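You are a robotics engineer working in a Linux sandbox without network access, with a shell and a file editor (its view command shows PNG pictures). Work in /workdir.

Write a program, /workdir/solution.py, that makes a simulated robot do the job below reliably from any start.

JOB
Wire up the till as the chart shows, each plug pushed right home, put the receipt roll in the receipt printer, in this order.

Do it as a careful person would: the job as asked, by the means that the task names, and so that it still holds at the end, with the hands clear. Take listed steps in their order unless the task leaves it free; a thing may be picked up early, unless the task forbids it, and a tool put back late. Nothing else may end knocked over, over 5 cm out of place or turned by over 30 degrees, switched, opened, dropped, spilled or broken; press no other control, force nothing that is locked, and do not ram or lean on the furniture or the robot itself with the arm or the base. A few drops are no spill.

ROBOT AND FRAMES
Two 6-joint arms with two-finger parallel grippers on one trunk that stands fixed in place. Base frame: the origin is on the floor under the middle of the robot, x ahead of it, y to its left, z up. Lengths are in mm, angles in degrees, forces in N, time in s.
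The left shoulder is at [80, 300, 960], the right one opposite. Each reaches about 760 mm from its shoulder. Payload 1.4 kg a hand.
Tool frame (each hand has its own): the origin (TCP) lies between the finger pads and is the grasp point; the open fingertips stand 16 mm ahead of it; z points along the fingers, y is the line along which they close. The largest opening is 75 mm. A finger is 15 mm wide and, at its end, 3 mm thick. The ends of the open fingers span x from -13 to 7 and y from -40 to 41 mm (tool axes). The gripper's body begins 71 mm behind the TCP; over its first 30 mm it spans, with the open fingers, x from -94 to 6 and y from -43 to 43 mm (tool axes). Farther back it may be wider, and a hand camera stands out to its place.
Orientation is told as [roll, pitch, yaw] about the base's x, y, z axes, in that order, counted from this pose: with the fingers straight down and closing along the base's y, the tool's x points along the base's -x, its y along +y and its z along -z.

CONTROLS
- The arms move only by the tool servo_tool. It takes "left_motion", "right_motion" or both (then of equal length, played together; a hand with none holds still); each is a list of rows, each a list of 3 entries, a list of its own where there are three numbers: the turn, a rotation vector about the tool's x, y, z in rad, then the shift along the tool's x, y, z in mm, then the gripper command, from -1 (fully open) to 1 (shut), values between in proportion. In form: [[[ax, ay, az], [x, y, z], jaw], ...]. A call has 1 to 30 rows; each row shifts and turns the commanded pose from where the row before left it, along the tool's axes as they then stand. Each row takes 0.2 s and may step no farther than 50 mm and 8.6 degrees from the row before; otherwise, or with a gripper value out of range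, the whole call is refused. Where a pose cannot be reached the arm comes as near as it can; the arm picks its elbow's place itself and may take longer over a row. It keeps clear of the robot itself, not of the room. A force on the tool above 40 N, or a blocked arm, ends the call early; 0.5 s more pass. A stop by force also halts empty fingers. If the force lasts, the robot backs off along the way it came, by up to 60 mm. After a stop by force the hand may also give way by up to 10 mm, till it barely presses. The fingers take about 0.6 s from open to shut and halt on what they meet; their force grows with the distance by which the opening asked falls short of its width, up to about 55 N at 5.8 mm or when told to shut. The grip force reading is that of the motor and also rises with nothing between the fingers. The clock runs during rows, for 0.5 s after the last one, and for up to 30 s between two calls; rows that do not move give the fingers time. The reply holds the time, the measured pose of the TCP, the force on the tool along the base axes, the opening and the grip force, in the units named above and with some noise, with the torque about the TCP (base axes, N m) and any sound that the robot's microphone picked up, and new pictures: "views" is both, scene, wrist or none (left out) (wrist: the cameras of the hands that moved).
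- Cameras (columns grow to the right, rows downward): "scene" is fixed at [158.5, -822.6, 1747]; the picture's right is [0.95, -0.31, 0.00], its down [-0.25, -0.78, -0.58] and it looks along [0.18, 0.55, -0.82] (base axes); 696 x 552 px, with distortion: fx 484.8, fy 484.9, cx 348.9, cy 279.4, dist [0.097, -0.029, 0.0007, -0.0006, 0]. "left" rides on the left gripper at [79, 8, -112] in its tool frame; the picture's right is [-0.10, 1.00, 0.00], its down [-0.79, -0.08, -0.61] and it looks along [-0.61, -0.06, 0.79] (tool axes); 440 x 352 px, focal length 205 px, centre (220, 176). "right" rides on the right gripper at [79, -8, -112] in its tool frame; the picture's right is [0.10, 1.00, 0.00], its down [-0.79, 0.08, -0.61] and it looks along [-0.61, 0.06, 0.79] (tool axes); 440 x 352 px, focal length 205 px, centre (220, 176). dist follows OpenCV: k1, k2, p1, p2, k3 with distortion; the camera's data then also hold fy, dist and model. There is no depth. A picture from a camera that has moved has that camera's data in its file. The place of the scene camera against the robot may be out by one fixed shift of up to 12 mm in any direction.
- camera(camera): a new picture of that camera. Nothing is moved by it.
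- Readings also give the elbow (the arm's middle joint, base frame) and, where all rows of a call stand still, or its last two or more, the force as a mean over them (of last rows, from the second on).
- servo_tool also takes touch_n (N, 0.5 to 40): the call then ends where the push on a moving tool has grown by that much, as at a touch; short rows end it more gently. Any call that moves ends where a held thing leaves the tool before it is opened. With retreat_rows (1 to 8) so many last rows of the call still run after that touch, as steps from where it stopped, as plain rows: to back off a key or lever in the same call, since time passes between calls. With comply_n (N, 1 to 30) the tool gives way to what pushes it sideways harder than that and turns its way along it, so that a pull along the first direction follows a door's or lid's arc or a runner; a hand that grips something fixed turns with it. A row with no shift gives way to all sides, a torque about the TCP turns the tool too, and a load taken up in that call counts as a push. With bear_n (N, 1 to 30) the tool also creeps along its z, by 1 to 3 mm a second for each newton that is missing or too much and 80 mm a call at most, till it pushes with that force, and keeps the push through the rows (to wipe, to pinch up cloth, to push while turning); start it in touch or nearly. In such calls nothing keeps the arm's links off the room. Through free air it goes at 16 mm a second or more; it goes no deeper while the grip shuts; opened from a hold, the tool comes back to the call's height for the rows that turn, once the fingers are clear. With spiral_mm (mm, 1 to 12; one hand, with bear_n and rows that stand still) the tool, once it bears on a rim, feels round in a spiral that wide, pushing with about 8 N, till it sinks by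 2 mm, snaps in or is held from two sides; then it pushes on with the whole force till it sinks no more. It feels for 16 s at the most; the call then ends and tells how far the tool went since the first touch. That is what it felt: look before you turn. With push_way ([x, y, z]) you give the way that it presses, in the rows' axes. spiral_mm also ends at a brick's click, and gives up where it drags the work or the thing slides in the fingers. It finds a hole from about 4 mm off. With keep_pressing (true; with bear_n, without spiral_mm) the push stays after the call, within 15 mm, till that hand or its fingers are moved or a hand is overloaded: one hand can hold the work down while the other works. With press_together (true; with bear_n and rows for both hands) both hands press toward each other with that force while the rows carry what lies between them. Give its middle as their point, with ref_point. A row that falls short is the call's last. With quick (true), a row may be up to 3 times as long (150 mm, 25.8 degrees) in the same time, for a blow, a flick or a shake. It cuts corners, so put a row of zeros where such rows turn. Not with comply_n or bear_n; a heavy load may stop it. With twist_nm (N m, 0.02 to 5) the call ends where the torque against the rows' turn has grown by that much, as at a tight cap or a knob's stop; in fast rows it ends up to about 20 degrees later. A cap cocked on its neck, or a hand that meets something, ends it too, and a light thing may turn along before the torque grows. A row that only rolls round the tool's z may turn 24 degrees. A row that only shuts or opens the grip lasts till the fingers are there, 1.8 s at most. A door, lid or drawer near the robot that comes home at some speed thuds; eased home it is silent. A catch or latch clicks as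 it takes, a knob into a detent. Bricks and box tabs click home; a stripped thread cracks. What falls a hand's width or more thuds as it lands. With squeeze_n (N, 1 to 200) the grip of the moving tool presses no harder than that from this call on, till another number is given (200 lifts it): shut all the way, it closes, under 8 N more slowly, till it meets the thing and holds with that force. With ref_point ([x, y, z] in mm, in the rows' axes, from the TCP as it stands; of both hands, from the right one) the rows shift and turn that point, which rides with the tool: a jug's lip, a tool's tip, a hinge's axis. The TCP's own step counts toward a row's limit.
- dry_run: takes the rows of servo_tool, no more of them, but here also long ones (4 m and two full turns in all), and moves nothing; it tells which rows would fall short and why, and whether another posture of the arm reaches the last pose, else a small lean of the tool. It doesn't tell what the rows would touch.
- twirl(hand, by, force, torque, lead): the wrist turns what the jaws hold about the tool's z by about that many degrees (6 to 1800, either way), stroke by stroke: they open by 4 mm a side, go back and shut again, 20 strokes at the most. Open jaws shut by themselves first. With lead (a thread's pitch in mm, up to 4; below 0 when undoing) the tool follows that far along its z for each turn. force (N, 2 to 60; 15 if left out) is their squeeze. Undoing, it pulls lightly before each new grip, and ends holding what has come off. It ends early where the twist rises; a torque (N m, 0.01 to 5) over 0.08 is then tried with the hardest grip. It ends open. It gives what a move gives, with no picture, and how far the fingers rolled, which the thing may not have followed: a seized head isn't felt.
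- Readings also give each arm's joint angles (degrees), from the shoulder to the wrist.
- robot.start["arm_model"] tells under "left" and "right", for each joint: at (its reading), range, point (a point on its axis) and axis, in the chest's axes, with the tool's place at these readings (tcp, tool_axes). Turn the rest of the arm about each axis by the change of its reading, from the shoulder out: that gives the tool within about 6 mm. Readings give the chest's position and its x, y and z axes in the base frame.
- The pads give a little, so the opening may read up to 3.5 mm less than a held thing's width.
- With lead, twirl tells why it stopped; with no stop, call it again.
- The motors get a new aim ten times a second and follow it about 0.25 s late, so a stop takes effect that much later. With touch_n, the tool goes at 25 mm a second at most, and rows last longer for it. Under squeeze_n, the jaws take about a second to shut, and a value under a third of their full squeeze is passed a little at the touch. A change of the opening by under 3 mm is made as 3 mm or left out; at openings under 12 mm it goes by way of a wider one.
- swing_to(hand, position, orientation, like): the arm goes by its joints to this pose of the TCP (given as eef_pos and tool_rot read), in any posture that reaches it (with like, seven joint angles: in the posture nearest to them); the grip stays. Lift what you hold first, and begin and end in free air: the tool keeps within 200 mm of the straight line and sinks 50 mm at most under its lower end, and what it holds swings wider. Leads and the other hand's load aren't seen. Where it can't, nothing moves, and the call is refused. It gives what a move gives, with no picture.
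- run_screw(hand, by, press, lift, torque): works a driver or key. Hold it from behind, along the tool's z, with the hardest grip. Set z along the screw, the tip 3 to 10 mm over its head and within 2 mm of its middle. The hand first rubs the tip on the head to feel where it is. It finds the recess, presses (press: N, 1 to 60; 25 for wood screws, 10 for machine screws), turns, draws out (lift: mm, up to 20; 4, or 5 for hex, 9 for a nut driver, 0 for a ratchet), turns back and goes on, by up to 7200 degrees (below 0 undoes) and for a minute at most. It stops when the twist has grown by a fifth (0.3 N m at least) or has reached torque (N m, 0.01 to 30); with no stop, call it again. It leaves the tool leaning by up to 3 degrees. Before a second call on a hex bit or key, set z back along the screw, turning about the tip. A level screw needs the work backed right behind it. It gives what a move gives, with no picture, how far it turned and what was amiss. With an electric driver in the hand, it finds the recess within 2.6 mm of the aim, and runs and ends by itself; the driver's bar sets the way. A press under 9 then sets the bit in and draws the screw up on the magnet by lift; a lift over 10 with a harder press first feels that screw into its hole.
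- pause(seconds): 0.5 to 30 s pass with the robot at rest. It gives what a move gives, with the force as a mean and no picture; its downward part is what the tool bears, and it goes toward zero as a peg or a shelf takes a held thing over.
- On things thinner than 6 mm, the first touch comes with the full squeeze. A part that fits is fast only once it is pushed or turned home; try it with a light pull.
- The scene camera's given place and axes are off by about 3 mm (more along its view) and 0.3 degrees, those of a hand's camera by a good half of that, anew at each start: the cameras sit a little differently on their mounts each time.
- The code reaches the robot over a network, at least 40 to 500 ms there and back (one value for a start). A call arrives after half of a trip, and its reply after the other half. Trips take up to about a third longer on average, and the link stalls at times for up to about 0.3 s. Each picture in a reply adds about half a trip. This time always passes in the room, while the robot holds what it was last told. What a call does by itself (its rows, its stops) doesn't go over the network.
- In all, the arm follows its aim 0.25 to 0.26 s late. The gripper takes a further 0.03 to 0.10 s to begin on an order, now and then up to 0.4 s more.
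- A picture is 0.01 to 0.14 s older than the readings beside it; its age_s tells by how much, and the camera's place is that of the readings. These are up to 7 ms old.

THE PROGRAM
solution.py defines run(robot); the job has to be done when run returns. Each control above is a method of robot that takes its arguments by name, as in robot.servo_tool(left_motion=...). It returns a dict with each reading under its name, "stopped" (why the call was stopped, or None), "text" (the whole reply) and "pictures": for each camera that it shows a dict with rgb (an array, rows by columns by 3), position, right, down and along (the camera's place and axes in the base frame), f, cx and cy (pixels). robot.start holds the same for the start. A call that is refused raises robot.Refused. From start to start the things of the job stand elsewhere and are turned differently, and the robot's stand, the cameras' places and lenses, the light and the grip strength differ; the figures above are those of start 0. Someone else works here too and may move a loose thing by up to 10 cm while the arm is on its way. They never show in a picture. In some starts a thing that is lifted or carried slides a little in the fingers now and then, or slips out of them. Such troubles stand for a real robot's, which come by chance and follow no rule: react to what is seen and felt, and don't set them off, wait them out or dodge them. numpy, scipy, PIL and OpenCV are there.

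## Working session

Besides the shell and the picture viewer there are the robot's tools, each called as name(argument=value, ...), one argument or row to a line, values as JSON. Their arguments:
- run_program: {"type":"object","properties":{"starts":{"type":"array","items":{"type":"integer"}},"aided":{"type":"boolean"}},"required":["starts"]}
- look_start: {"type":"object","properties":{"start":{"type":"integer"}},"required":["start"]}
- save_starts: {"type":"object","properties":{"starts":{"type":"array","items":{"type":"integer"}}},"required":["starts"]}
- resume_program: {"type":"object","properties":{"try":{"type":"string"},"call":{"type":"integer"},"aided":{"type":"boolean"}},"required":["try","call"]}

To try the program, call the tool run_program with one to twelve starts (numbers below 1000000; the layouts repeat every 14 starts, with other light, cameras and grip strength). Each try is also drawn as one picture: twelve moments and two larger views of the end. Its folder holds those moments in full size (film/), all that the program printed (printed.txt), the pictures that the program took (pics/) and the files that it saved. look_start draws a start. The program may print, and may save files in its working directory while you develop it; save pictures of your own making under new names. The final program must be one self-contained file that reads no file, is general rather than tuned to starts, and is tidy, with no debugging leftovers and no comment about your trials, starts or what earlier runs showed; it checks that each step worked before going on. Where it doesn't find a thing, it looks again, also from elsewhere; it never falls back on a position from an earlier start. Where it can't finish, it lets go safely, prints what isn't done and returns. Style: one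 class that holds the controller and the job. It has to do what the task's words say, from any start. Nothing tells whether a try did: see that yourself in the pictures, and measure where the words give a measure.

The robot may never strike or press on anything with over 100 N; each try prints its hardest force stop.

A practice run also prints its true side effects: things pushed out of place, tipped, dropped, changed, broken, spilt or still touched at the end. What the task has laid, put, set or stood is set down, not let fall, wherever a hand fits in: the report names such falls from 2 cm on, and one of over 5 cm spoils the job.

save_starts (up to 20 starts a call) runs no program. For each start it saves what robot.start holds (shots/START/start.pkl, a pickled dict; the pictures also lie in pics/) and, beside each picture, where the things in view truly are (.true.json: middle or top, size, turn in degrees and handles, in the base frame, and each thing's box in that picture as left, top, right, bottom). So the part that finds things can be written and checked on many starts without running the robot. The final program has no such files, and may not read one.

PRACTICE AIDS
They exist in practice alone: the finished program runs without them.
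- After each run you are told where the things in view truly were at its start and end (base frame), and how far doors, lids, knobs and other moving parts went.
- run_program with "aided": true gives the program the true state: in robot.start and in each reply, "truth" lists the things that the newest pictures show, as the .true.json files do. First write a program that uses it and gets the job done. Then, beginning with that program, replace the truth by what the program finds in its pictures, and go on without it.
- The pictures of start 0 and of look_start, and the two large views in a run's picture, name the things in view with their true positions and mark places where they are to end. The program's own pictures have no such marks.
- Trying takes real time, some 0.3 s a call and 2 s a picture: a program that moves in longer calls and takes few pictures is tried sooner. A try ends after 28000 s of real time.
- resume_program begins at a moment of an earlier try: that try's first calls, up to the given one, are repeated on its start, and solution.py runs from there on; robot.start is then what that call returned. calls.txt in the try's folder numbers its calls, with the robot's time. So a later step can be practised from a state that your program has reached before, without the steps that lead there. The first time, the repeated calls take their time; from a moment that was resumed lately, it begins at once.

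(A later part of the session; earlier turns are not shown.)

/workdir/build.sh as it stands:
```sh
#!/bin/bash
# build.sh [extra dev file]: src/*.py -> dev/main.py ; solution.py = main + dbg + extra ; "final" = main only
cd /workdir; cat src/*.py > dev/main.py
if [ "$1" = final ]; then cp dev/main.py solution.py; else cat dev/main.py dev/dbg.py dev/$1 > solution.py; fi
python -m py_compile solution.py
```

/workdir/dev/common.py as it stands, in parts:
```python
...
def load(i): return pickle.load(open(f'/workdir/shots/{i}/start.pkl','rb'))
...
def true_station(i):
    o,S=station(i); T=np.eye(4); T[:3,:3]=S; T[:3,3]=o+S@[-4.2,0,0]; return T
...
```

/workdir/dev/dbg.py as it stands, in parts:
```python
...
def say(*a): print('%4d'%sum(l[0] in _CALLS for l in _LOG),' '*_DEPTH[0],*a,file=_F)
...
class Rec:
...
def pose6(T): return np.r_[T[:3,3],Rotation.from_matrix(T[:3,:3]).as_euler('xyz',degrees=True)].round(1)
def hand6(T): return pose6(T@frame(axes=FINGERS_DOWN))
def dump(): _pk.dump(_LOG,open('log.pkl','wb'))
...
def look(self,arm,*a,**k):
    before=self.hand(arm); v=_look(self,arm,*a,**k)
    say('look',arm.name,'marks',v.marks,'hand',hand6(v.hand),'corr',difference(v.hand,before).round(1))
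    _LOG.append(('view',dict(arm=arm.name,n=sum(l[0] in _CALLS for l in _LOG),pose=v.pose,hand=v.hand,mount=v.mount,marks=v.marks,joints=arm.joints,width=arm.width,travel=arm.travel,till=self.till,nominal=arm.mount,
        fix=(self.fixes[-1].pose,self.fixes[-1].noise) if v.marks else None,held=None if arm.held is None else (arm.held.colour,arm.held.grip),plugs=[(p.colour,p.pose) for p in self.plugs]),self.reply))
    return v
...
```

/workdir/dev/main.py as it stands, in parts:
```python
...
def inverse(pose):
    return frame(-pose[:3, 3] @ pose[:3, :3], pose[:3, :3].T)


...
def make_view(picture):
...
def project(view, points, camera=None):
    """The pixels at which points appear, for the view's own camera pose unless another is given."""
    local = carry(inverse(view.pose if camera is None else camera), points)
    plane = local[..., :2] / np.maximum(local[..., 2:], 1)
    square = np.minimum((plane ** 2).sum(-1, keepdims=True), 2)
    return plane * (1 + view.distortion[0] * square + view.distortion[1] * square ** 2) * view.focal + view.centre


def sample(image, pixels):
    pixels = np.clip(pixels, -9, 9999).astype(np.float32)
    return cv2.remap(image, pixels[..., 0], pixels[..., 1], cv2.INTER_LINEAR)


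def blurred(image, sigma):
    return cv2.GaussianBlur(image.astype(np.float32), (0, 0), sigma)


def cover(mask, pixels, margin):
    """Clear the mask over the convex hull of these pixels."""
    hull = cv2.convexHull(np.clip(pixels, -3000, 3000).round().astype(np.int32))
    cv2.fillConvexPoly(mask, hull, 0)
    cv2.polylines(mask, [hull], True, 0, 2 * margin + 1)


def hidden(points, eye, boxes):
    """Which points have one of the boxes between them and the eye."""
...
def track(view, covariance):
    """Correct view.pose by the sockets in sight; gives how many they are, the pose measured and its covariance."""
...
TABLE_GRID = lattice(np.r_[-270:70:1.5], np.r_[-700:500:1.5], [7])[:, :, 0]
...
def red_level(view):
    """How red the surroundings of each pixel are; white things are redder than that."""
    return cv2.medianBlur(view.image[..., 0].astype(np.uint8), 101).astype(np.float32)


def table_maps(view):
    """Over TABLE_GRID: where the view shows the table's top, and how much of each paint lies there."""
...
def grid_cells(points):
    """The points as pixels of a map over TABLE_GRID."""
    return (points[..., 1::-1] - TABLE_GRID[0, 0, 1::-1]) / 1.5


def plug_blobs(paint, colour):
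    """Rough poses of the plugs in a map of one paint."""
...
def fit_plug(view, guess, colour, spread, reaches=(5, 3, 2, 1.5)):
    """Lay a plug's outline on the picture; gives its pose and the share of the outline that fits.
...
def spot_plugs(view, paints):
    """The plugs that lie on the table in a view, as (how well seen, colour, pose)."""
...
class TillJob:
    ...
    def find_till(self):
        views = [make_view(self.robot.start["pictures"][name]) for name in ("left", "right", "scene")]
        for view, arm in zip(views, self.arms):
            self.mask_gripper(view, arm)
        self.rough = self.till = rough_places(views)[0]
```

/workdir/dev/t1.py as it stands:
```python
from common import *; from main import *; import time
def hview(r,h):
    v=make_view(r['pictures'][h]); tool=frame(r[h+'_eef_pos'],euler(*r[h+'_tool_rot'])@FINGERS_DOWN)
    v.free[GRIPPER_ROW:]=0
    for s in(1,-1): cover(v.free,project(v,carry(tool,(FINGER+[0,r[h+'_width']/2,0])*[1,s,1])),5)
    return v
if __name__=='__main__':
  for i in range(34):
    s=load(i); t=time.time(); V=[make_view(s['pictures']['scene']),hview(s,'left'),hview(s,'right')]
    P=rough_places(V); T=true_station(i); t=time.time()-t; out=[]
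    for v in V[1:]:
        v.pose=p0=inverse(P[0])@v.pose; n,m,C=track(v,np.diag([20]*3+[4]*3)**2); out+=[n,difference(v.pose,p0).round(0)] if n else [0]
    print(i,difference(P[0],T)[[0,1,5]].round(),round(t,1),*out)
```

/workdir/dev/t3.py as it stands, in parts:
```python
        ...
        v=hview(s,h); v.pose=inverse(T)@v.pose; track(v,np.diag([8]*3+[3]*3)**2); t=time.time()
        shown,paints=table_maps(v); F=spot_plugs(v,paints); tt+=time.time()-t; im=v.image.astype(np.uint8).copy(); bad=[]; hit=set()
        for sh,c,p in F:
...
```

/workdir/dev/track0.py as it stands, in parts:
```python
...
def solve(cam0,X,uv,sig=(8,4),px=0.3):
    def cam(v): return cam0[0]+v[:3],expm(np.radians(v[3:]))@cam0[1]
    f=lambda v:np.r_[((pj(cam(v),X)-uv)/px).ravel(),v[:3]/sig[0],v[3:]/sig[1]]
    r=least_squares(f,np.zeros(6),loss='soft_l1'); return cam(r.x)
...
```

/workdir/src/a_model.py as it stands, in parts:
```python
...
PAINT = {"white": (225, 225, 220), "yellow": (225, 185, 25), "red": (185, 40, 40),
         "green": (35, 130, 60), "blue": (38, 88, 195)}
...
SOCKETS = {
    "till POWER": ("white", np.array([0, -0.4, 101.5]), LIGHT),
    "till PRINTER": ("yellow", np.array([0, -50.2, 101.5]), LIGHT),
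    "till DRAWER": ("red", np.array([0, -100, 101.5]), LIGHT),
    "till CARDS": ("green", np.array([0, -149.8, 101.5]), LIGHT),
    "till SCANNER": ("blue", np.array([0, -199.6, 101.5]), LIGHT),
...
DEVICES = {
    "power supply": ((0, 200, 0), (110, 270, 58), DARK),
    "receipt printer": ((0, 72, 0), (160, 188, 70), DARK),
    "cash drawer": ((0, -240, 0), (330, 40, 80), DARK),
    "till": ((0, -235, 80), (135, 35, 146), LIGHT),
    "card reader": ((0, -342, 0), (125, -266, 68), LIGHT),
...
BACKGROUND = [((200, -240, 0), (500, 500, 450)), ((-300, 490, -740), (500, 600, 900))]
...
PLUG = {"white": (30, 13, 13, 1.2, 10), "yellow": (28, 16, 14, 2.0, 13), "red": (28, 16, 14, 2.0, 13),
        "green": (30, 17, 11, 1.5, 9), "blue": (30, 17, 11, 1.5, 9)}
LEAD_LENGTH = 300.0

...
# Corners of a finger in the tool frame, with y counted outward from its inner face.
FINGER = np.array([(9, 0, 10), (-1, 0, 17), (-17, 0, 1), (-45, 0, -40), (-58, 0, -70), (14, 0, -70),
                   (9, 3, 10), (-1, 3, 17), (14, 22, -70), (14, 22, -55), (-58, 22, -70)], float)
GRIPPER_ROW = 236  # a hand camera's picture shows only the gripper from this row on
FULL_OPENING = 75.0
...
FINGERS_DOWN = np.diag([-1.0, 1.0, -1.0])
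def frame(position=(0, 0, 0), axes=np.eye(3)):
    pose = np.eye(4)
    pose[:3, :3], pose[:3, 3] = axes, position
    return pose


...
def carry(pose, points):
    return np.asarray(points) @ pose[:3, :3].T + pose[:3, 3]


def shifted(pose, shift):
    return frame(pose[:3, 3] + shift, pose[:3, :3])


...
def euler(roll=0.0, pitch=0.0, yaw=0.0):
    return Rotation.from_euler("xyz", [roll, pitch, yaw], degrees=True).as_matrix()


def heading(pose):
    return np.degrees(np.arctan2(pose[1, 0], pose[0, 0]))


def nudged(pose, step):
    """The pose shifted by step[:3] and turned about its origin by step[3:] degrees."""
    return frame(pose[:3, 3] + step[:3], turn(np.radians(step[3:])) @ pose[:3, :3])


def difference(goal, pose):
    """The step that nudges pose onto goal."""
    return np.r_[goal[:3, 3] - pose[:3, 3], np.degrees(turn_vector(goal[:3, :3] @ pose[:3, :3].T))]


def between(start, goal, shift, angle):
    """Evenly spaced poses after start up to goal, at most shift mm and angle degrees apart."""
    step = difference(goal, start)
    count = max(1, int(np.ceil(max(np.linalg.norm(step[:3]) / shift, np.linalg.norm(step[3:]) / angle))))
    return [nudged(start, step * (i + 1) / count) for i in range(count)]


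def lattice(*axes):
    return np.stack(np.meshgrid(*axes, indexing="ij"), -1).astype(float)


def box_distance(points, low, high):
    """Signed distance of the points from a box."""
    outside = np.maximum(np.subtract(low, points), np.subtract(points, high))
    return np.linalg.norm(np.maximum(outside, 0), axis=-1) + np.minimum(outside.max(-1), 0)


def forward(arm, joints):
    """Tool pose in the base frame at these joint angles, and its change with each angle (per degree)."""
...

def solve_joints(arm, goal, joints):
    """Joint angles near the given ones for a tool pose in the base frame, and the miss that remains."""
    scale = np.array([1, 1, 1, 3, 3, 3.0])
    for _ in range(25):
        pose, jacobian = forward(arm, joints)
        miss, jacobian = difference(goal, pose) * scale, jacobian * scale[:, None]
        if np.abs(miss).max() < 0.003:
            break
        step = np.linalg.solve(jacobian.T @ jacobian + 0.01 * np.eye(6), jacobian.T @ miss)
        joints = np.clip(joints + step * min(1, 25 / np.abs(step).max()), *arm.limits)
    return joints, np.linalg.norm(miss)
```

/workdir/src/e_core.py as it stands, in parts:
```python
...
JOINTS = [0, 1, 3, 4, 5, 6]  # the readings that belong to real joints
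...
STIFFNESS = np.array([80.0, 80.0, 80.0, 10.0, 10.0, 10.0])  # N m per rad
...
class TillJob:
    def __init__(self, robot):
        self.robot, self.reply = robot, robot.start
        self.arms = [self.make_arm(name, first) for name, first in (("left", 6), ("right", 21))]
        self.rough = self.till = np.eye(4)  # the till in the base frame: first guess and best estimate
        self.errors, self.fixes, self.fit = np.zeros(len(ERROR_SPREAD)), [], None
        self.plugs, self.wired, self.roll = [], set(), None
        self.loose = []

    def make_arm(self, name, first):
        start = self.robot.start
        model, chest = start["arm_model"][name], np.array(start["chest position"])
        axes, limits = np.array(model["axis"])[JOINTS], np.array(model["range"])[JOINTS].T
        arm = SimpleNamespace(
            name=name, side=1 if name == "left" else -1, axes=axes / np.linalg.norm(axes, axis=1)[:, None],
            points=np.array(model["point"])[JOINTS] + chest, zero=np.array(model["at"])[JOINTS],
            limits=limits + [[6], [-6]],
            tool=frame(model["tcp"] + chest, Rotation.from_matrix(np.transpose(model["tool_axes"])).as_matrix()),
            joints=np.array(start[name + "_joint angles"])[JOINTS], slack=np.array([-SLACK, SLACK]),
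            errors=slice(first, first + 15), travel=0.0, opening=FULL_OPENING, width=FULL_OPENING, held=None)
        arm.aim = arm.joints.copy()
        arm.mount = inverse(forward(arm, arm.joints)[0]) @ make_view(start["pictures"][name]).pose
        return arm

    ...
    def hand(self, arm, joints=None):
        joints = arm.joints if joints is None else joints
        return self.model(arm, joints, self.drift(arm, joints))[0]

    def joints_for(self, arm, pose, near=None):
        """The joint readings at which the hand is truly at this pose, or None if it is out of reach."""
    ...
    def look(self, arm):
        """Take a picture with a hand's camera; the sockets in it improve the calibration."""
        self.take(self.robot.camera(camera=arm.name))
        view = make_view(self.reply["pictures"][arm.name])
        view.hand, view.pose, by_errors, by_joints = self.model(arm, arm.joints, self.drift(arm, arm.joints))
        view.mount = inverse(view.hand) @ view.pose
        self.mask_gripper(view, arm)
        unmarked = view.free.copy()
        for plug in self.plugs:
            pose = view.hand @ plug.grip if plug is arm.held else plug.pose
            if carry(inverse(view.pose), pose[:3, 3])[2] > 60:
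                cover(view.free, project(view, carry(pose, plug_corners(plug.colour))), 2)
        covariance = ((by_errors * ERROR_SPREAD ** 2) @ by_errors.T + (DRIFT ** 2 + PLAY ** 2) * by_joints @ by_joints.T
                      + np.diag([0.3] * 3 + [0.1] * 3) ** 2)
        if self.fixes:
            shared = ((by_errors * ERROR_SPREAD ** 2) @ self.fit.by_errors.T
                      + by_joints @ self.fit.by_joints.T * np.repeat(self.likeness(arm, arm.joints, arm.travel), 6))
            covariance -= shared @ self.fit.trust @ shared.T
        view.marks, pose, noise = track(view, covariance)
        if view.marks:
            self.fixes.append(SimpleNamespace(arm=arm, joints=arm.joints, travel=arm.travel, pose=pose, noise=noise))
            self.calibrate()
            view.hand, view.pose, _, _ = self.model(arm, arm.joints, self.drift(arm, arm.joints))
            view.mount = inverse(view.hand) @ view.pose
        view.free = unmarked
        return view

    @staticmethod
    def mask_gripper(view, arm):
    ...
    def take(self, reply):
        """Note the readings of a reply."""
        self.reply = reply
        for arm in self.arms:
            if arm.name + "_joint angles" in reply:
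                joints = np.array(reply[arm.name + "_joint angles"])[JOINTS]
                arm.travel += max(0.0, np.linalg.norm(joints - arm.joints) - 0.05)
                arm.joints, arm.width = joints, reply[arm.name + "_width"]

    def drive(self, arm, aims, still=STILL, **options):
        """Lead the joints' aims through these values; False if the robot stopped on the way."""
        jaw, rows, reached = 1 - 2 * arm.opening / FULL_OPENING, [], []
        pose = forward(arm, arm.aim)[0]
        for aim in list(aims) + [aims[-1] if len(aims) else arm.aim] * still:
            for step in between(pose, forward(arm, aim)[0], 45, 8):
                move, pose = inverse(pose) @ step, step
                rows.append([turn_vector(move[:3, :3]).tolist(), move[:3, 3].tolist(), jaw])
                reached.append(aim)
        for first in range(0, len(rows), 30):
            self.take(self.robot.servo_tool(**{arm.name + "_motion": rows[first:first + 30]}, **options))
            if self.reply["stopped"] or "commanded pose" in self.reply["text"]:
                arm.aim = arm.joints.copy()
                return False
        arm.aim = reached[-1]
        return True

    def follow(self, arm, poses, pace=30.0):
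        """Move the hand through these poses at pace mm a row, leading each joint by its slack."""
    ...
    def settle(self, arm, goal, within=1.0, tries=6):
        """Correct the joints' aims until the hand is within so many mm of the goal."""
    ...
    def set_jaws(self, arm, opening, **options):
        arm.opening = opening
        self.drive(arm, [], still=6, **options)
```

```bash
cd /workdir/dev; cat > t4.py <<'E'
from t3 import *
for i in (3,6,17,20,26,31,8,10,12,24,19,29):
  for h in ('left',):
    s=load(i); T=true_station(i); v=hview(s,h); v.pose=inverse(T)@v.pose; track(v,np.diag([8]*3+[3]*3)**2)
    shown,paints=table_maps(v); log=np.log(blurred(v.image,.6)+4); hue=log[...,::2]-log[...,1:2]; px=project(v,TABLE_GRID)
    seen=sample(hue,px)[shown]; tab=np.median(seen[seen[:,1]>=min(np.percentile(seen[:,1],70),.05)],0)
    br=sample(log[...,0]-np.log(red_level(v)+4),px)*shown; hu=sample(hue,px); m=(br>.4)&(np.linalg.norm(hu,axis=2)<.5)
    print(i,h,'table',tab,'white',np.median(hu[m],0),np.median(hu[m],0)-tab,hu[m].std(0),[(g[:2,3].round(),round(fit_plug(v,g,'white',(5,5,1.5,1,1,10))[1],2)) for g in plug_blobs(paints['white'],'white')])
E
OMP_NUM_THREADS=1 python t4.py | sed 's/np.float64//g; s/array//g'
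```

```text
3 left table [-0.2   0.17] white [-0.05  0.  ] [ 0.15 -0.17] [0.03 0.08] [(([-14., 306.]), (0.47))]
6 left table [-0.21  0.12] white [-0.06 -0.03] [ 0.15 -0.15] [0.04 0.13] [(([-47., 302.]), (0.46)), (([-48., 350.]), (0.51)), (([-25., 354.]), (0.43)), (([-106.,  292.]), (0.56)), (([-64.,  58.]), (0.27))]
17 left table [-0.17  0.1 ] white [-0.03 -0.06] [ 0.14 -0.16] [0.02 0.04] [(([-50., 343.]), (0.4)), (([-48., 309.]), (0.32))]
20 left table [-0.1  0.1] white [ 0.03 -0.06] [ 0.13 -0.16] [0.03 0.07] [(([-50., 306.]), (0.42)), (([-43., 347.]), (0.56)), (([-16., 350.]), (0.44)), (([-100.,  291.]), (0.5))]
26 left table [-0.2   0.14] white [-0.06 -0.04] [ 0.14 -0.17] [0.04 0.1 ] [(([-54., 332.]), (0.15)), (([ 38., 282.]), (0.62))]
31 left table [-0.23  0.13] white [-0.09 -0.02] [ 0.14 -0.15] [0.03 0.06] [(([-46., 334.]), (0.1)), (([-42., 304.]), (0.23))]
8 left table [-0.15  0.11] white [-0.01 -0.05] [ 0.14 -0.16] [0.07 0.09] [(([-44., 314.]), (0.41)), (([-46., 342.]), (0.13))]
10 left table [-0.21  0.15] white [-0.06 -0.01] [ 0.15 -0.16] [0.06 0.09] [(([-35., 340.]), (0.52)), (([-14., 340.]), (0.5))]
12 left table [-0.21  0.15] white [-0.06 -0.03] [ 0.15 -0.18] [0.05 0.13] [(([-53., 344.]), (0.36)), (([-52., 304.]), (0.38)), (([-30., 358.]), (0.1)), (([-22., 300.]), (0.53))]
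24 left table [-0.17  0.18] white [-0.03  0.02] [ 0.14 -0.16] [0.08 0.13] [(([-16., 338.]), (0.5))]
19 left table [-0.14  0.09] white [ 0.01 -0.06] [ 0.15 -0.16] [0.03 0.07] [(([-49., 334.]), (0.39)), (([-11., 338.]), (0.35)), (([-48., 296.]), (0.32)), (([-180.,  286.]), (0.85))]
29 left table [-0.25  0.21] white [-0.09  0.04] [ 0.16 -0.17] [0.03 0.09] [(([-56., 338.]), (0.46)), (([-54., 295.]), (0.33)), (([-126.,  412.]), (0.69))]
```

```bash
cd /workdir/src && cat > d_plugs.py <<'E'
# ---------------------------------------------------------------- plugs and the roll in pictures

# How each paint differs from the table in log(red / green) and log(blue / green).
HUE = {"white": (0.145, -0.16), "yellow": (0.43, -2.0), "red": (1.7, -0.22),
       "green": (-0.95, -0.95), "blue": (-0.55, 0.55)}
# Weights of red, green and blue that make a plug stand out from the table, the fingers and the devices.
TINT = {"yellow": (0.3, 0.7, -1), "red": (1, -0.9, -0.1), "green": (-0.6, 1, -0.5), "blue": (-1, -0.6, 1)}
TABLE_GRID = lattice(np.r_[-270:70:1.5], np.r_[-700:500:1.5], [7])[:, :, 0]


def plug_corners(colour):
    length, width, height, _, nose = PLUG[colour]
    ends = [-length / 2 - 6, length / 2 + nose]
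    return lattice(ends, [-width / 2, width / 2], [-height / 2, height / 2]).reshape(-1, 3)


def grid_cells(points):
    """The points as pixels of a map over TABLE_GRID."""
    return (points[..., 1::-1] - TABLE_GRID[0, 0, 1::-1]) / 1.5


def in_sight(view, points):
    shown = (sample(view.free, project(view, points)) > 0.99) & (carry(inverse(view.pose), points)[..., 2] > 60)
    boxes = [(np.subtract(low, 3), np.add(high, 3)) for low, high, _ in DEVICES.values()]
    shown[shown] = ~hidden(points[shown], view.pose[:3, 3], boxes)
    return shown


def hues(view):
    log = np.log(blurred(view.image, 0.7) + 4)
    return log[..., ::2] - log[..., 1:2]


def table_hue(view):
    """The table's hue in this view, or None if it shows too little of it from above."""
    points = TABLE_GRID[40:160:5, 70:-40:5]
    way = view.pose[:3, 3] - points
    seen = sample(hues(view), project(view, points))[in_sight(view, points) & (way[..., 2] > np.hypot(*way.T[:2]).T)]
    return np.median(seen, 0) if len(seen) > 500 else None


def paint_in(view, colour):
    """How much each pixel looks like this paint, from 0 to 1."""
    hue, way = hues(view) - view.table, np.array(HUE[colour])
    if colour == "white":
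        level = cv2.medianBlur(view.image[..., 0].astype(np.uint8), 101) + 4.0
        paint = (np.clip(2.2 - 12 * np.linalg.norm(hue - way, axis=2), 0, 1)
                 * np.clip(3 * blurred(view.image[..., 0], 0.7) / level - 2.6, 0, 1))
    else:
        along, across = hue @ way / (way @ way), hue @ [way[1], -way[0]] / (way @ way)
        paint = np.clip(4 * along - 1, 0, 1) * np.clip(4 - 7 * abs(across) / np.maximum(along, 0.1), 0, 1)
    return (paint * view.free).astype(np.float32)


def plug_blobs(paint, colour):
    """Rough poses of the plugs in a map of one paint over TABLE_GRID."""
    _, width, height, _, _ = PLUG[colour]
    thick = blurred(paint, 2.7)
    peaks = (thick == cv2.dilate(thick, np.ones((15, 15)))) & (thick > 0.55)
    parts = [(lattice(np.r_[-12:13:4], [-4, 0, 4], [0]), 1.0), (lattice([-19, -22, -25], [0], [0]), 0.4),
             (lattice(np.r_[-24:25:8], [-width / 2 - 7, width / 2 + 7], [0]), -1.0),
             (lattice([-23, 23], [-6, 6], [0]), -0.4), (lattice([23, 29, 33], [0], [0]), -0.3)]
    points = np.vstack([part.reshape(-1, 3) for part, _ in parts])
    weights = np.concatenate([np.full(part[..., 0].size, weight / part[..., 0].size) for part, weight in parts])
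    yaws = np.r_[0:360:10]
    turned = np.array([points @ euler(yaw=yaw).T for yaw in yaws])
    found = []
    for peak in TABLE_GRID[peaks][np.argsort(-thick[peaks])[:10]]:
        centres = (peak + lattice(np.r_[-8:9:2], np.r_[-8:9:2], [0])).reshape(-1, 3)
        cells = grid_cells(centres[:, None, None] + turned).reshape(-1, len(points), 2)
        scores = (sample(paint, cells) @ weights).reshape(len(centres), -1)
        i, j = np.unravel_index(scores.argmax(), scores.shape)
        if scores[i, j] > 0.6 and all(np.linalg.norm(centres[i] - pose[:3, 3]) > 12 for pose in found):
            found.append(frame((*centres[i, :2], height / 2), euler(yaw=yaws[j])))
    return found


def shape_of(thing):
    """The corners of a plug's or the roll's core, the radius that rounds them, and the balls of a plug's sleeve."""
    if thing == "roll":
        rim = np.array([euler(pitch=angle)[0] * (ROLL_RADIUS - 0.5) for angle in range(0, 360, 15)])
        return np.vstack([rim + [0, side * (ROLL_WIDTH / 2 - 0.5), 0] for side in (1, -1)]), 0.5, np.zeros((0, 4))
    length, width, height, radius, _ = PLUG[thing]
    corners = lattice(*[[-1, 1]] * 3).reshape(-1, 3) * (np.array([length, width, height]) / 2 - radius)
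    return corners, radius, np.linspace((-length / 2, 0, 0, 4), (-length / 2 - 12, 0, 0, 3), 9)


def outline_of(view, pose, thing):
    """Points of a thing's core, the picture's directions from them to its outline, and how far out that lies."""
    corners, radius, sleeve = shape_of(thing)
    pixels = project(view, carry(pose, corners)).astype(np.float32)
    hull = cv2.convexHull(pixels, returnPoints=False).ravel()
    scale = view.focal[0] / max(carry(inverse(view.pose), pose[:3, 3])[2], 30)
    balls, outline = project(view, carry(pose, sleeve[:, :3])), []

    def square_to(way):
        return np.array([way[1], -way[0]]) / max(np.linalg.norm(way), 1e-6)

    for a, b in zip(hull, np.roll(hull, -1)):
        out = square_to(pixels[b] - pixels[a])
        out *= np.sign(out @ (pixels[a] - pixels.mean(0)))
        count = int(np.linalg.norm(pixels[b] - pixels[a]) / 1.5)
        for share in (np.arange(count) + 0.5) / max(count, 1):
            edge = pixels[a] + share * (pixels[b] - pixels[a]) + out * radius * scale
            if (np.linalg.norm(edge - balls, axis=1) > sleeve[:, 3] * scale + 1.5).all():
                outline.append([*(corners[a] + share * (corners[b] - corners[a])), *out, radius])
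    for (*point, girth), pixel in zip(sleeve[1:-1], balls[1:-1]):
        for out in np.outer((1, -1), square_to(balls[-1] - balls[0])):
            if cv2.pointPolygonTest(pixels[hull], tuple(pixel + out * girth * scale), True) < -2 - radius * scale:
                outline.append([*point, *out, girth])
    points, outs, radii = np.split(np.reshape(outline, (-1, 6)), [3, 5], axis=1)
    return points, outs, radii[:, 0]


def signal_of(view, thing):
    """A grey picture in which this thing is bright, and what lies around it is near or under zero."""
    if thing == "roll":
        return blurred(paint_in(view, "white") * 100, 1)
    weights = TINT.get(thing, (1, 0, -np.exp(view.table[0] - view.table[1])))
    return blurred(view.image @ weights, 0.6)


def fit_outline(view, guess, thing, spread, reaches=(5, 3, 2, 1.5)):
    """Lay a thing's outline on the picture; gives its pose and the share of the outline that fits.

    spread tells how far off the guess may be along and about the thing's own axes."""
    signal = signal_of(view, thing)
    step, trust, share = np.zeros(6), np.diag(np.array(spread, float) ** -2), 0.0

    def posed(change):
        return guess @ nudged(np.eye(4), change)

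    def outline(change):
        placed = carry(posed(change), points)
        depth = np.maximum(carry(inverse(view.pose), placed)[:, 2], 30)
        return project(view, placed) + outs * (radii * view.focal[0] / depth)[:, None]

    for reach in reaches:
        points, outs, radii = outline_of(view, posed(step), thing)
        if len(points) < 12:
            return guess, 0.0
        lines = outline(step)[:, None] + np.arange(-reach - 2.5, reach + 2.51, 0.5)[:, None] * outs[:, None]
        profile, each = sample(signal, lines), np.arange(len(points))
        fall = profile[:, 2:-6] - profile[:, 6:-2]
        edginess = fall * np.clip(1 - np.maximum(profile[:, 8:], 0) / np.maximum(profile[:, :-8], 1), 0, 1)
        at = edginess[:, 1:-1].argmax(1) + 1
        for _ in range(2):
            at = np.clip(at + np.argmax([fall[each, at + k] for k in (-1, 0, 1)], 0) - 1, 1, fall.shape[1] - 2)
        a, b, c = (fall[each, at + k] for k in (-1, 0, 1))
        exact = np.clip(0.5 * (a - c) / np.minimum(a - 2 * b + c, -1e-6), -1, 1)
        edges = lines[each, at + 4] + outs * 0.5 * exact[:, None]
        found = ((sample(view.free, lines).min(1) > 0.5)
                 & (edginess[each, at] > max(3, 0.25 * np.percentile(edginess.max(1), 70))))
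        for _ in range(4):
            miss = ((edges - outline(step)) * outs).sum(1)
            slope = np.transpose([((edges - outline(step + e / 100)) * outs).sum(1) - miss for e in np.eye(6)]) * 100
            weighted = slope.T * found / (1 + (miss / (0.3 * reach)) ** 2) / 0.8 ** 2
            step = step - np.linalg.solve(weighted @ slope + trust, weighted @ miss + trust @ step)
        share = np.mean(found & (abs(miss) < 0.67 * reach))
    return posed(step), share


def spot_roll(view):
    """The roll on the table or on its cradle, as (how well seen, pose), or None."""
    points = TABLE_GRID[::2, ::2] + [0, 0, 20]
    paint = blurred(sample(paint_in(view, "white"), project(view, points)) * in_sight(view, points), 4)
    if paint.max() < 0.6:
        return None
    place, found = points.reshape(-1, 3)[paint.argmax()], []
    for axes in [euler(yaw=yaw) for yaw in range(0, 180, 30)] + [euler(roll=90)]:
        spread = np.r_[abs(axes.T) @ (12, 12, 2.5), abs(axes.T) @ (0.5, 0.5, 15)]
        found.append(fit_outline(view, frame(place, axes), "roll", spread, (12, 7, 4, 2.5))[::-1])
    best = max(found, key=lambda result: result[0])
    return best if best[0] > 0.45 else None


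def read_table(view):
    """What a view shows on the table: where it is in sight, the map of each paint, the plugs and the roll."""
    pixels, shown, roll = project(view, TABLE_GRID), in_sight(view, TABLE_GRID), spot_roll(view)
    if roll:
        mask = np.ones_like(view.free)
        cover(mask, project(view, carry(roll[1], shape_of("roll")[0])), 4)
        shown &= sample(mask, pixels) > 0.99
    paints, plugs = {colour: sample(paint_in(view, colour), pixels) * shown for colour in PAINT}, []
    for colour, paint in paints.items():
        for guess in plug_blobs(paint, colour):
            pose, share = fit_outline(view, guess, colour, (5, 5, 1.5, 1, 1, 10))
            if share > 0.5:
                plugs.append((share, colour, pose))
    return SimpleNamespace(shown=shown, paints=paints, plugs=plugs, roll=roll)


E
sed -i 's/^LEAD_LENGTH = 300.0/LEAD_LENGTH = 300.0\nROLL_RADIUS, ROLL_WIDTH = 23.5, 57.0/' a_model.py
cd ..; ./build.sh exp.py; cd dev; python - <<'E'
s=open('t3.py').read()
s=s.replace("shown,paints=table_maps(v); F=spot_plugs(v,paints);","v.table=table_hue(v)\n        if v.table is None: continue\n        X=read_table(v); shown=X.shown; F=X.plugs; RR.append((round(X.roll[0],2),*X.roll[1][:3,3].round(),round((heading(X.roll[1])+90)%180-90),round(X.roll[1][2,1]),i)) if X.roll else print(i,h,'no roll') if h=='left' else 0;").replace("ims=[];","ims=[]; RR=[];")
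s+="  print(np.array(RR))\n"
open('t3.py','w').write(s)
E
OMP_NUM_THREADS=1 python t3.py | sed 's/np.float64//g; s/array//g'
```

```text
0 left no roll
3 right ('miss', 'white', ([ -92., -113.]))
5 left no roll
7 left no roll
9 left no roll
14 left no roll
19 left no roll
21 left no roll
23 left no roll
24 right ('false', 'yellow', (0.79), ([-27.,  58.]), ([33., 17., -3.]))
28 left no roll
33 left no roll
182 [0.63 0.82 0.94] 0.3220902961843154
[[  0.58 -53.   326.    23.    -2.     0.     1.  ]
 [  0.85 -48.   322.    35.     2.     0.     2.  ]
 [  0.85 -46.   326.    36.     0.     0.     3.  ]
 [  0.95 -35.   323.    33.     2.     0.     4.  ]
 [  1.   -52.   333.    32.     2.     0.     6.  ]
 [  0.78 -49.   332.    36.    -2.     0.     8.  ]
 [  0.92 -43.   322.    26.     2.     0.    10.  ]
 [  0.67 -41.   324.    33.    -6.     0.    11.  ]
 [  0.74 -53.   321.    31.    -1.     0.    12.  ]
 [  0.86 -46.   327.    32.     3.     0.    13.  ]
 [  0.57 -51.   329.    25.    -2.     0.    15.  ]
 [  0.85 -47.   324.    36.     2.     0.    16.  ]
 [  0.82 -49.   325.    36.     1.     0.    17.  ]
 [  1.   -43.   325.    39.     1.     0.    18.  ]
 [  1.   -48.   330.    33.     2.     0.    20.  ]
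 [  0.79 -46.   329.    38.    -1.     0.    22.  ]
 [  0.93 -53.   323.    31.     1.     0.    24.  ]
 [  0.49 -34.   327.    28.    -6.     0.    25.  ]
 [  0.68 -56.   322.    29.     0.     0.    26.  ]
 [  1.   -45.   328.    31.     3.     0.    27.  ]
 [  0.58 -53.   327.    23.    -1.     0.    29.  ]
 [  0.82 -47.   324.    35.     2.     0.    30.  ]
 [  0.79 -46.   325.    35.     0.     0.    31.  ]
 [  1.   -41.   325.    38.    -2.     0.    32.  ]]
```

```bash
cd /workdir/src && python - <<'E'
s=open('a_model.py').read()
a=s.index('FINGER = '); b=s.index('GRIPPER_ROW')
s=s[:a]+'''FINGER = np.array([(7.5, 0, 14.5), (0, 0, 16.3), (-17, 0, 1), (-45, 0, -40), (-58, 0, -70), (14, 0, -70),
                   (7.5, 3, 14.5), (0, 3, 16.3), (14, 22, -70), (14, 22, -55), (-58, 22, -70)], float)
PAD = np.array([2.0, 0.0, 8.0])  # the middle of the patch with which the fingertips hold a plug
'''+s[b:]
s+='''def hand_axes(yaw=0.0, tilt=0.0, lean=0.0):
    """The hand's axes with its fingers tilted forward, then leant to the left, then turned."""
    return euler(lean, 0, yaw) @ euler(pitch=-tilt) @ FINGERS_DOWN


def hand_balls(opening):
    """Centres and radii of balls that outline the hand, with its wrist and its camera, in the tool frame."""
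    share = np.linspace(0, 1, 5)[:, None]
    finger = np.vstack([FINGER[a] + share * (FINGER[b] - FINGER[a])
                        for a, b in ((2, 3), (3, 4), (0, 5), (6, 9), (7, 10), (1, 2), (8, 10))]) + [0, opening / 2, 0]
    body = lattice(np.linspace(-94, 10, 6), np.linspace(-46, 46, 5), [-71, -101]).reshape(-1, 3)
    points = np.vstack([finger, finger * [1, -1, 1], body])
    round_parts = [(-43, 0, -130, 36), (-43, 0, -170, 45), (-43, 0, -235, 48), (82, 0, -116, 26), (40, 0, -114, 10)]
    return np.vstack([np.c_[points, np.zeros(len(points))], round_parts])


'''
open('a_model.py','w').write(s)
s=open('e_core.py').read()
s=s.replace('''width=FULL_OPENING, held=None)''','''width=FULL_OPENING, held=None,
            table=np.array([-0.2, 0.15]))''')
s=s.replace('''        self.plugs, self.wired, self.roll = [], set(), None
        self.loose = []
''','''        self.plugs, self.roll = [], None
        self.litter = {colour: np.zeros(TABLE_GRID.shape[:2], np.float32) for colour in PAINT}
''')
s=s.replace('''        self.take(self.robot.camera(camera=arm.name))
        view = make_view(self.reply["pictures"][arm.name])
''','''        view = make_view(self.robot.camera(camera=arm.name)["pictures"][arm.name])
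        arm.joints = solve_joints(arm, view.pose @ inverse(arm.mount), arm.joints, 0)[0]
''')
s=s.replace("pose = view.hand @ plug.grip if plug is arm.held else plug.pose","pose = view.pose @ plug.in_camera if plug is arm.held else plug.pose")
s=s.replace('''        view.free = unmarked
''','''        view.free = unmarked
        hue = table_hue(view)
        view.table = arm.table = arm.table if hue is None else hue
''')
a=s.index("        self.reply = reply\n        for arm"); b=s.index("    def drive")
s=s[:a]+'''        self.reply = reply
        for arm in self.arms:
            tool = frame(reply[arm.name + "_eef_pos"], euler(*reply[arm.name + "_tool_rot"]) @ FINGERS_DOWN)
            joints = solve_joints(arm, tool, np.array(reply[arm.name + "_joint angles"])[JOINTS], 0)[0]
            arm.travel += max(0.0, np.linalg.norm(joints - arm.joints) - 0.15)
            arm.joints, arm.width = joints, reply[arm.name + "_width"]

'''+s[b:]
s=s.replace("limits=limits + [[6], [-6]]","limits=limits")
s+='''    # ------------------------------------------------------------ finding a way

    def obstacles(self):
        boxes = [box[:2] for box in DEVICES.values()] + BACKGROUND
        for plug in self.plugs:
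            if plug.socket:
                boxes.append(SOCKETS[plug.socket][1] + np.array([(-42, -9, -7), (0, 9, 7)]))
        if self.roll is not None:
            rim = carry(self.roll, shape_of("roll")[0])
            boxes.append((rim.min(0), rim.max(0)))
        return np.array(boxes)

    def clearance(self, poses, opening, load=np.zeros((0, 3))):
        """The least distance of the hand and its load from the obstacles, at any of these poses."""
        balls, boxes = np.vstack([hand_balls(opening), np.c_[load, np.zeros(len(load))]]), self.obstacles()
        return min((box_distance(carry(pose, balls[:, :3])[:, None], boxes[:, 0], boxes[:, 1]) - balls[:, 3:]).min()
                   for pose in poses)

    def reaches(self, arm, poses, joints=None):
        """Whether the arm can pass through these poses without a jump of its joints."""
        for pose in poses:
            before, joints = joints, self.joints_for(arm, pose, joints)
            if joints is None or (before is not None and np.abs(joints - before).max() > 30):
                return False
        return True

    def travel(self, arm, goal, height=150.0, load=np.zeros((0, 3))):
        """Take the hand to a pose by the shortest free way that crosses at this height or more."""
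        start = self.hand(arm)
        margin = min(15, self.clearance([start, goal], arm.opening, load) - 3)
        ways = []
        for level in height + np.array([0, 50, 100]):
            for back in (1000, -70, -110, -160):
                stops = [start] + [shifted(pose, [min(0, back - pose[0, 3]), 0, max(0, level - pose[2, 3])])
                                   for pose in (start, goal)] + [goal]
                ways.append([pose for a, b in zip(stops, stops[1:]) for pose in between(a, b, 30, 6)])
        for way in sorted(ways, key=len):
            if self.clearance(way, arm.opening, load) >= margin and self.reaches(arm, way, arm.joints):
                return self.follow(arm, way)
        return False

'''
open('e_core.py','w').write(s)
s=open('a_model.py').read()
s=s.replace("def solve_joints(arm, goal, joints):","def solve_joints(arm, goal, joints, spare=6):").replace("*arm.limits)","arm.limits[0] + spare, arm.limits[1] - spare)")
open('a_model.py','w').write(s)
s=open('../dev/dbg.py').read().replace("arm.held.grip","arm.held.in_camera")
open('../dev/dbg.py','w').write(s)
E
cat > ../dev/exp.py <<'E'
def tool(x,y,z,yaw=0,tilt=0,roll=0): return frame((x,y,z),hand_axes(yaw,tilt,roll))
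def grasp_pose(plug,tilt,opening,lean=0,skew=0):
    axes=euler(yaw=heading(plug))@hand_axes(skew,tilt,lean); pose=frame(plug[:3,3]-axes@PAD,axes)
    low=carry(pose,hand_balls(opening)[:70,:3])[:,2].min(); return shifted(pose,[0,0,-low])
def st(j,a): r=j.reply; return hand6(j.hand(a)),'F',r[a.name+'_force'],r[a.name+'_moment'],'w',a.width,r[a.name+'_finger_force']
def one(j,a,colour,pick,socket,off=(0,0)):
    v=j.look(a); X=read_table(v); say([(round(s,2),c,pose6(p)) for s,c,p in X.plugs if c==colour])
    P=pick([p for s,c,p in X.plugs if c==colour]); W=PLUG[colour][1]
    j.set_jaws(a,W+22); g=grasp_pose(P,47,W+22); say('clear',j.clearance([g],W+22))
    say(j.travel(a,shifted(g,[0,0,45]),120))
    for dz in (12,-1):
        v=j.look(a); P,sh=fit_outline(v,P,colour,(4,4,2,1,1,4)); say('plug',sh,pose6(P))
        g=shifted(grasp_pose(P,47,W+22),[0,0,dz+P[2,3]-PLUG[colour][2]/2]); j.follow(a,[g],12); j.settle(a,g,1.2,3 if dz>0 else 1); say(difference(g,j.hand(a)),*st(j,a))
    v=j.look(a); P,sh=fit_outline(v,P,colour,(2,2,2,1,1,3)); say('plug',sh,pose6(P))
    j.set_jaws(a,0); say(*st(j,a))
    plug=SimpleNamespace(colour=colour,pose=P,in_camera=inverse(v.pose)@P,socket=None); j.plugs.append(plug); a.held=plug
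    def inhand():
        v=j.look(a); P,sh=fit_outline(v,v.pose@plug.in_camera,colour,(1,3,2,1.5,2,2)); plug.in_camera=inverse(v.pose)@P
        G=v.mount@plug.in_camera; say('in hand',round(sh,2),pose6(frame(axes=hand_axes(0,47))@G),'at',pose6(P)); return G
    G=inhand(); j.follow(a,[shifted(j.hand(a),[0,0,60])]); G=inhand()
    L,_,_,_,N=PLUG[colour]; S=SOCKETS[socket][1]+[0,*off]
    at=lambda d:frame(S+[d-L/2-N,0,0])@inverse(G)
    say(j.travel(a,at(-50),140)); G=inhand()
    j.follow(a,[at(-18)],12); j.settle(a,at(-18),1,3); G=inhand()
    j.follow(a,[at(-4)],6); j.settle(a,at(-4),.5,5); G=inhand(); j.settle(a,at(-4),.5,6); say('nose',difference(j.hand(a),at(0)))
    for d in np.r_[-1:N+9:3]:
        j.follow(a,[at(d)],2); say('aim',d,'nose',difference(j.hand(a),at(0)),*st(j,a)[1:],a.aim-a.joints)
    inhand()
    base=a.aim.copy(); J=forward(a,a.joints)[1]; dq=np.degrees(np.degrees(J[:3]).T@(j.till[:3,0])/1000/STIFFNESS)
    for F in (5,10,15,20,25,30):
        ok=j.drive(a,[base+dq*(F-2.5),base+dq*F]); say('push',F,'nose',difference(j.hand(a),at(0)),*st(j,a)[1:],a.aim-a.joints)
        if not ok or 'click' in j.reply['text']: break
    inhand(); j.drive(a,[base]); say('nose',difference(j.hand(a),at(0))); j.follow(a,[j.hand(a)]); inhand()
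    j.set_jaws(a,W+14); a.held=None; plug.pose=frame(S-[L/2,0,0]); j.look(a)
    j.follow(a,[shifted(j.hand(a),[-10,0,50])],12); plug.socket=socket; j.look(a)
def run(robot):
    j=TillJob(Rec(robot))
    try:
        j.find_till(); L,R=j.arms
        for a,y in ((R,-130),(L,20)):
            j.set_jaws(a,0); j.travel(a,tool(-130,y,170,0,30)); j.look(a)
            for p in (tool(-100,y-40,110,-25,40),tool(-100,y+40,110,25,40),tool(-140,y+a.side*270,150,0,0)):
                j.follow(a,[p]); j.look(a)
        one(j,L,'yellow',lambda l:max(l,key=lambda p:p[1,3]),'receipt printer')
        j.travel(L,tool(-140,300,150))
        one(j,L,'white',lambda l:max(l,key=lambda p:p[1,3]),'power supply')
        j.travel(L,tool(-140,400,170))
        one(j,R,'blue',lambda l:min(l,key=lambda p:p[1,3]),'scanner')
    finally: dump()
E
../build.sh exp.py
```

```text
(no output)
```

run_program(
  starts=[8],
  aided=true,
)

```text
start 8: the program ran to its end; ended at 291 s after 186 calls; force stops 0; side effects: none; picture: runs/009_start8/film.png
truly, at the start (base frame, mm): white lead middle [306.0, 188.0, 743.0]; white plug middle [312.0, 15.0, 746.0], turned -178.0 degrees; white plug middle [301.0, 362.0, 746.0], turned 2.0 degrees; yellow lead middle [376.0, 136.0, 743.0]; yellow plug middle [365.0, -39.0, 747.0], turned 176.0 degrees; yellow plug middle [388.0, 311.0, 747.0], turned -4.0 degrees; red lead middle [458.0, -291.0, 743.0]; red plug middle [450.0, -116.0, 747.0], turned 3.0 degrees; red plug middle [467.0, -466.0, 747.0], turned -177.0 degrees; green lead middle [309.0, -271.0, 743.0]; green plug middle [299.0, -97.0, 745.0], turned 3.0 degrees; green plug middle [319.0, -444.0, 745.0], turned -177.0 degrees; blue lead middle [372.0,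 -287.0, 743.0]; blue plug middle [360.0, -114.0, 745.0], turned 4.0 degrees; blue plug middle [383.0, -460.0, 745.0], turned -176.0 degrees; receipt roll middle [450.0, 325.0, 769.0], turned 0.0 degrees
truly, at the end (base frame, mm): white lead middle [346.0, 168.0, 749.0]; white plug middle [304.0, 14.0, 746.0], turned -168.0 degrees; white plug middle [479.0, 235.0, 770.0], turned -90.0 degrees; yellow lead middle [353.0, 82.0, 754.0]; yellow plug middle [364.0, -62.0, 747.0], turned -140.0 degrees; yellow plug middle [474.0, 132.0, 781.0], turned -95.0 degrees; red lead middle [458.0, -291.0, 743.0]; red plug middle [450.0, -116.0, 747.0], turned 3.0 degrees; red plug middle [467.0, -467.0, 747.0], turned -177.0 degrees; green lead middle [308.0, -271.0, 743.0]; green plug middle [299.0, -97.0, 745.0], turned 3.0 degrees; green plug middle [319.0, -444.0, 745.0], turned -177.0 degrees; blue lead middle [357.0, -308.0, 744.0]; blue plug middle [356.0, -151.0, 745.0], turned -17.0 degrees; blue plug middle [469.0, -417.0, 751.0], turned -100.0 degrees; receipt roll middle [450.0, 325.0, 769.0], turned 0.0 degrees
```

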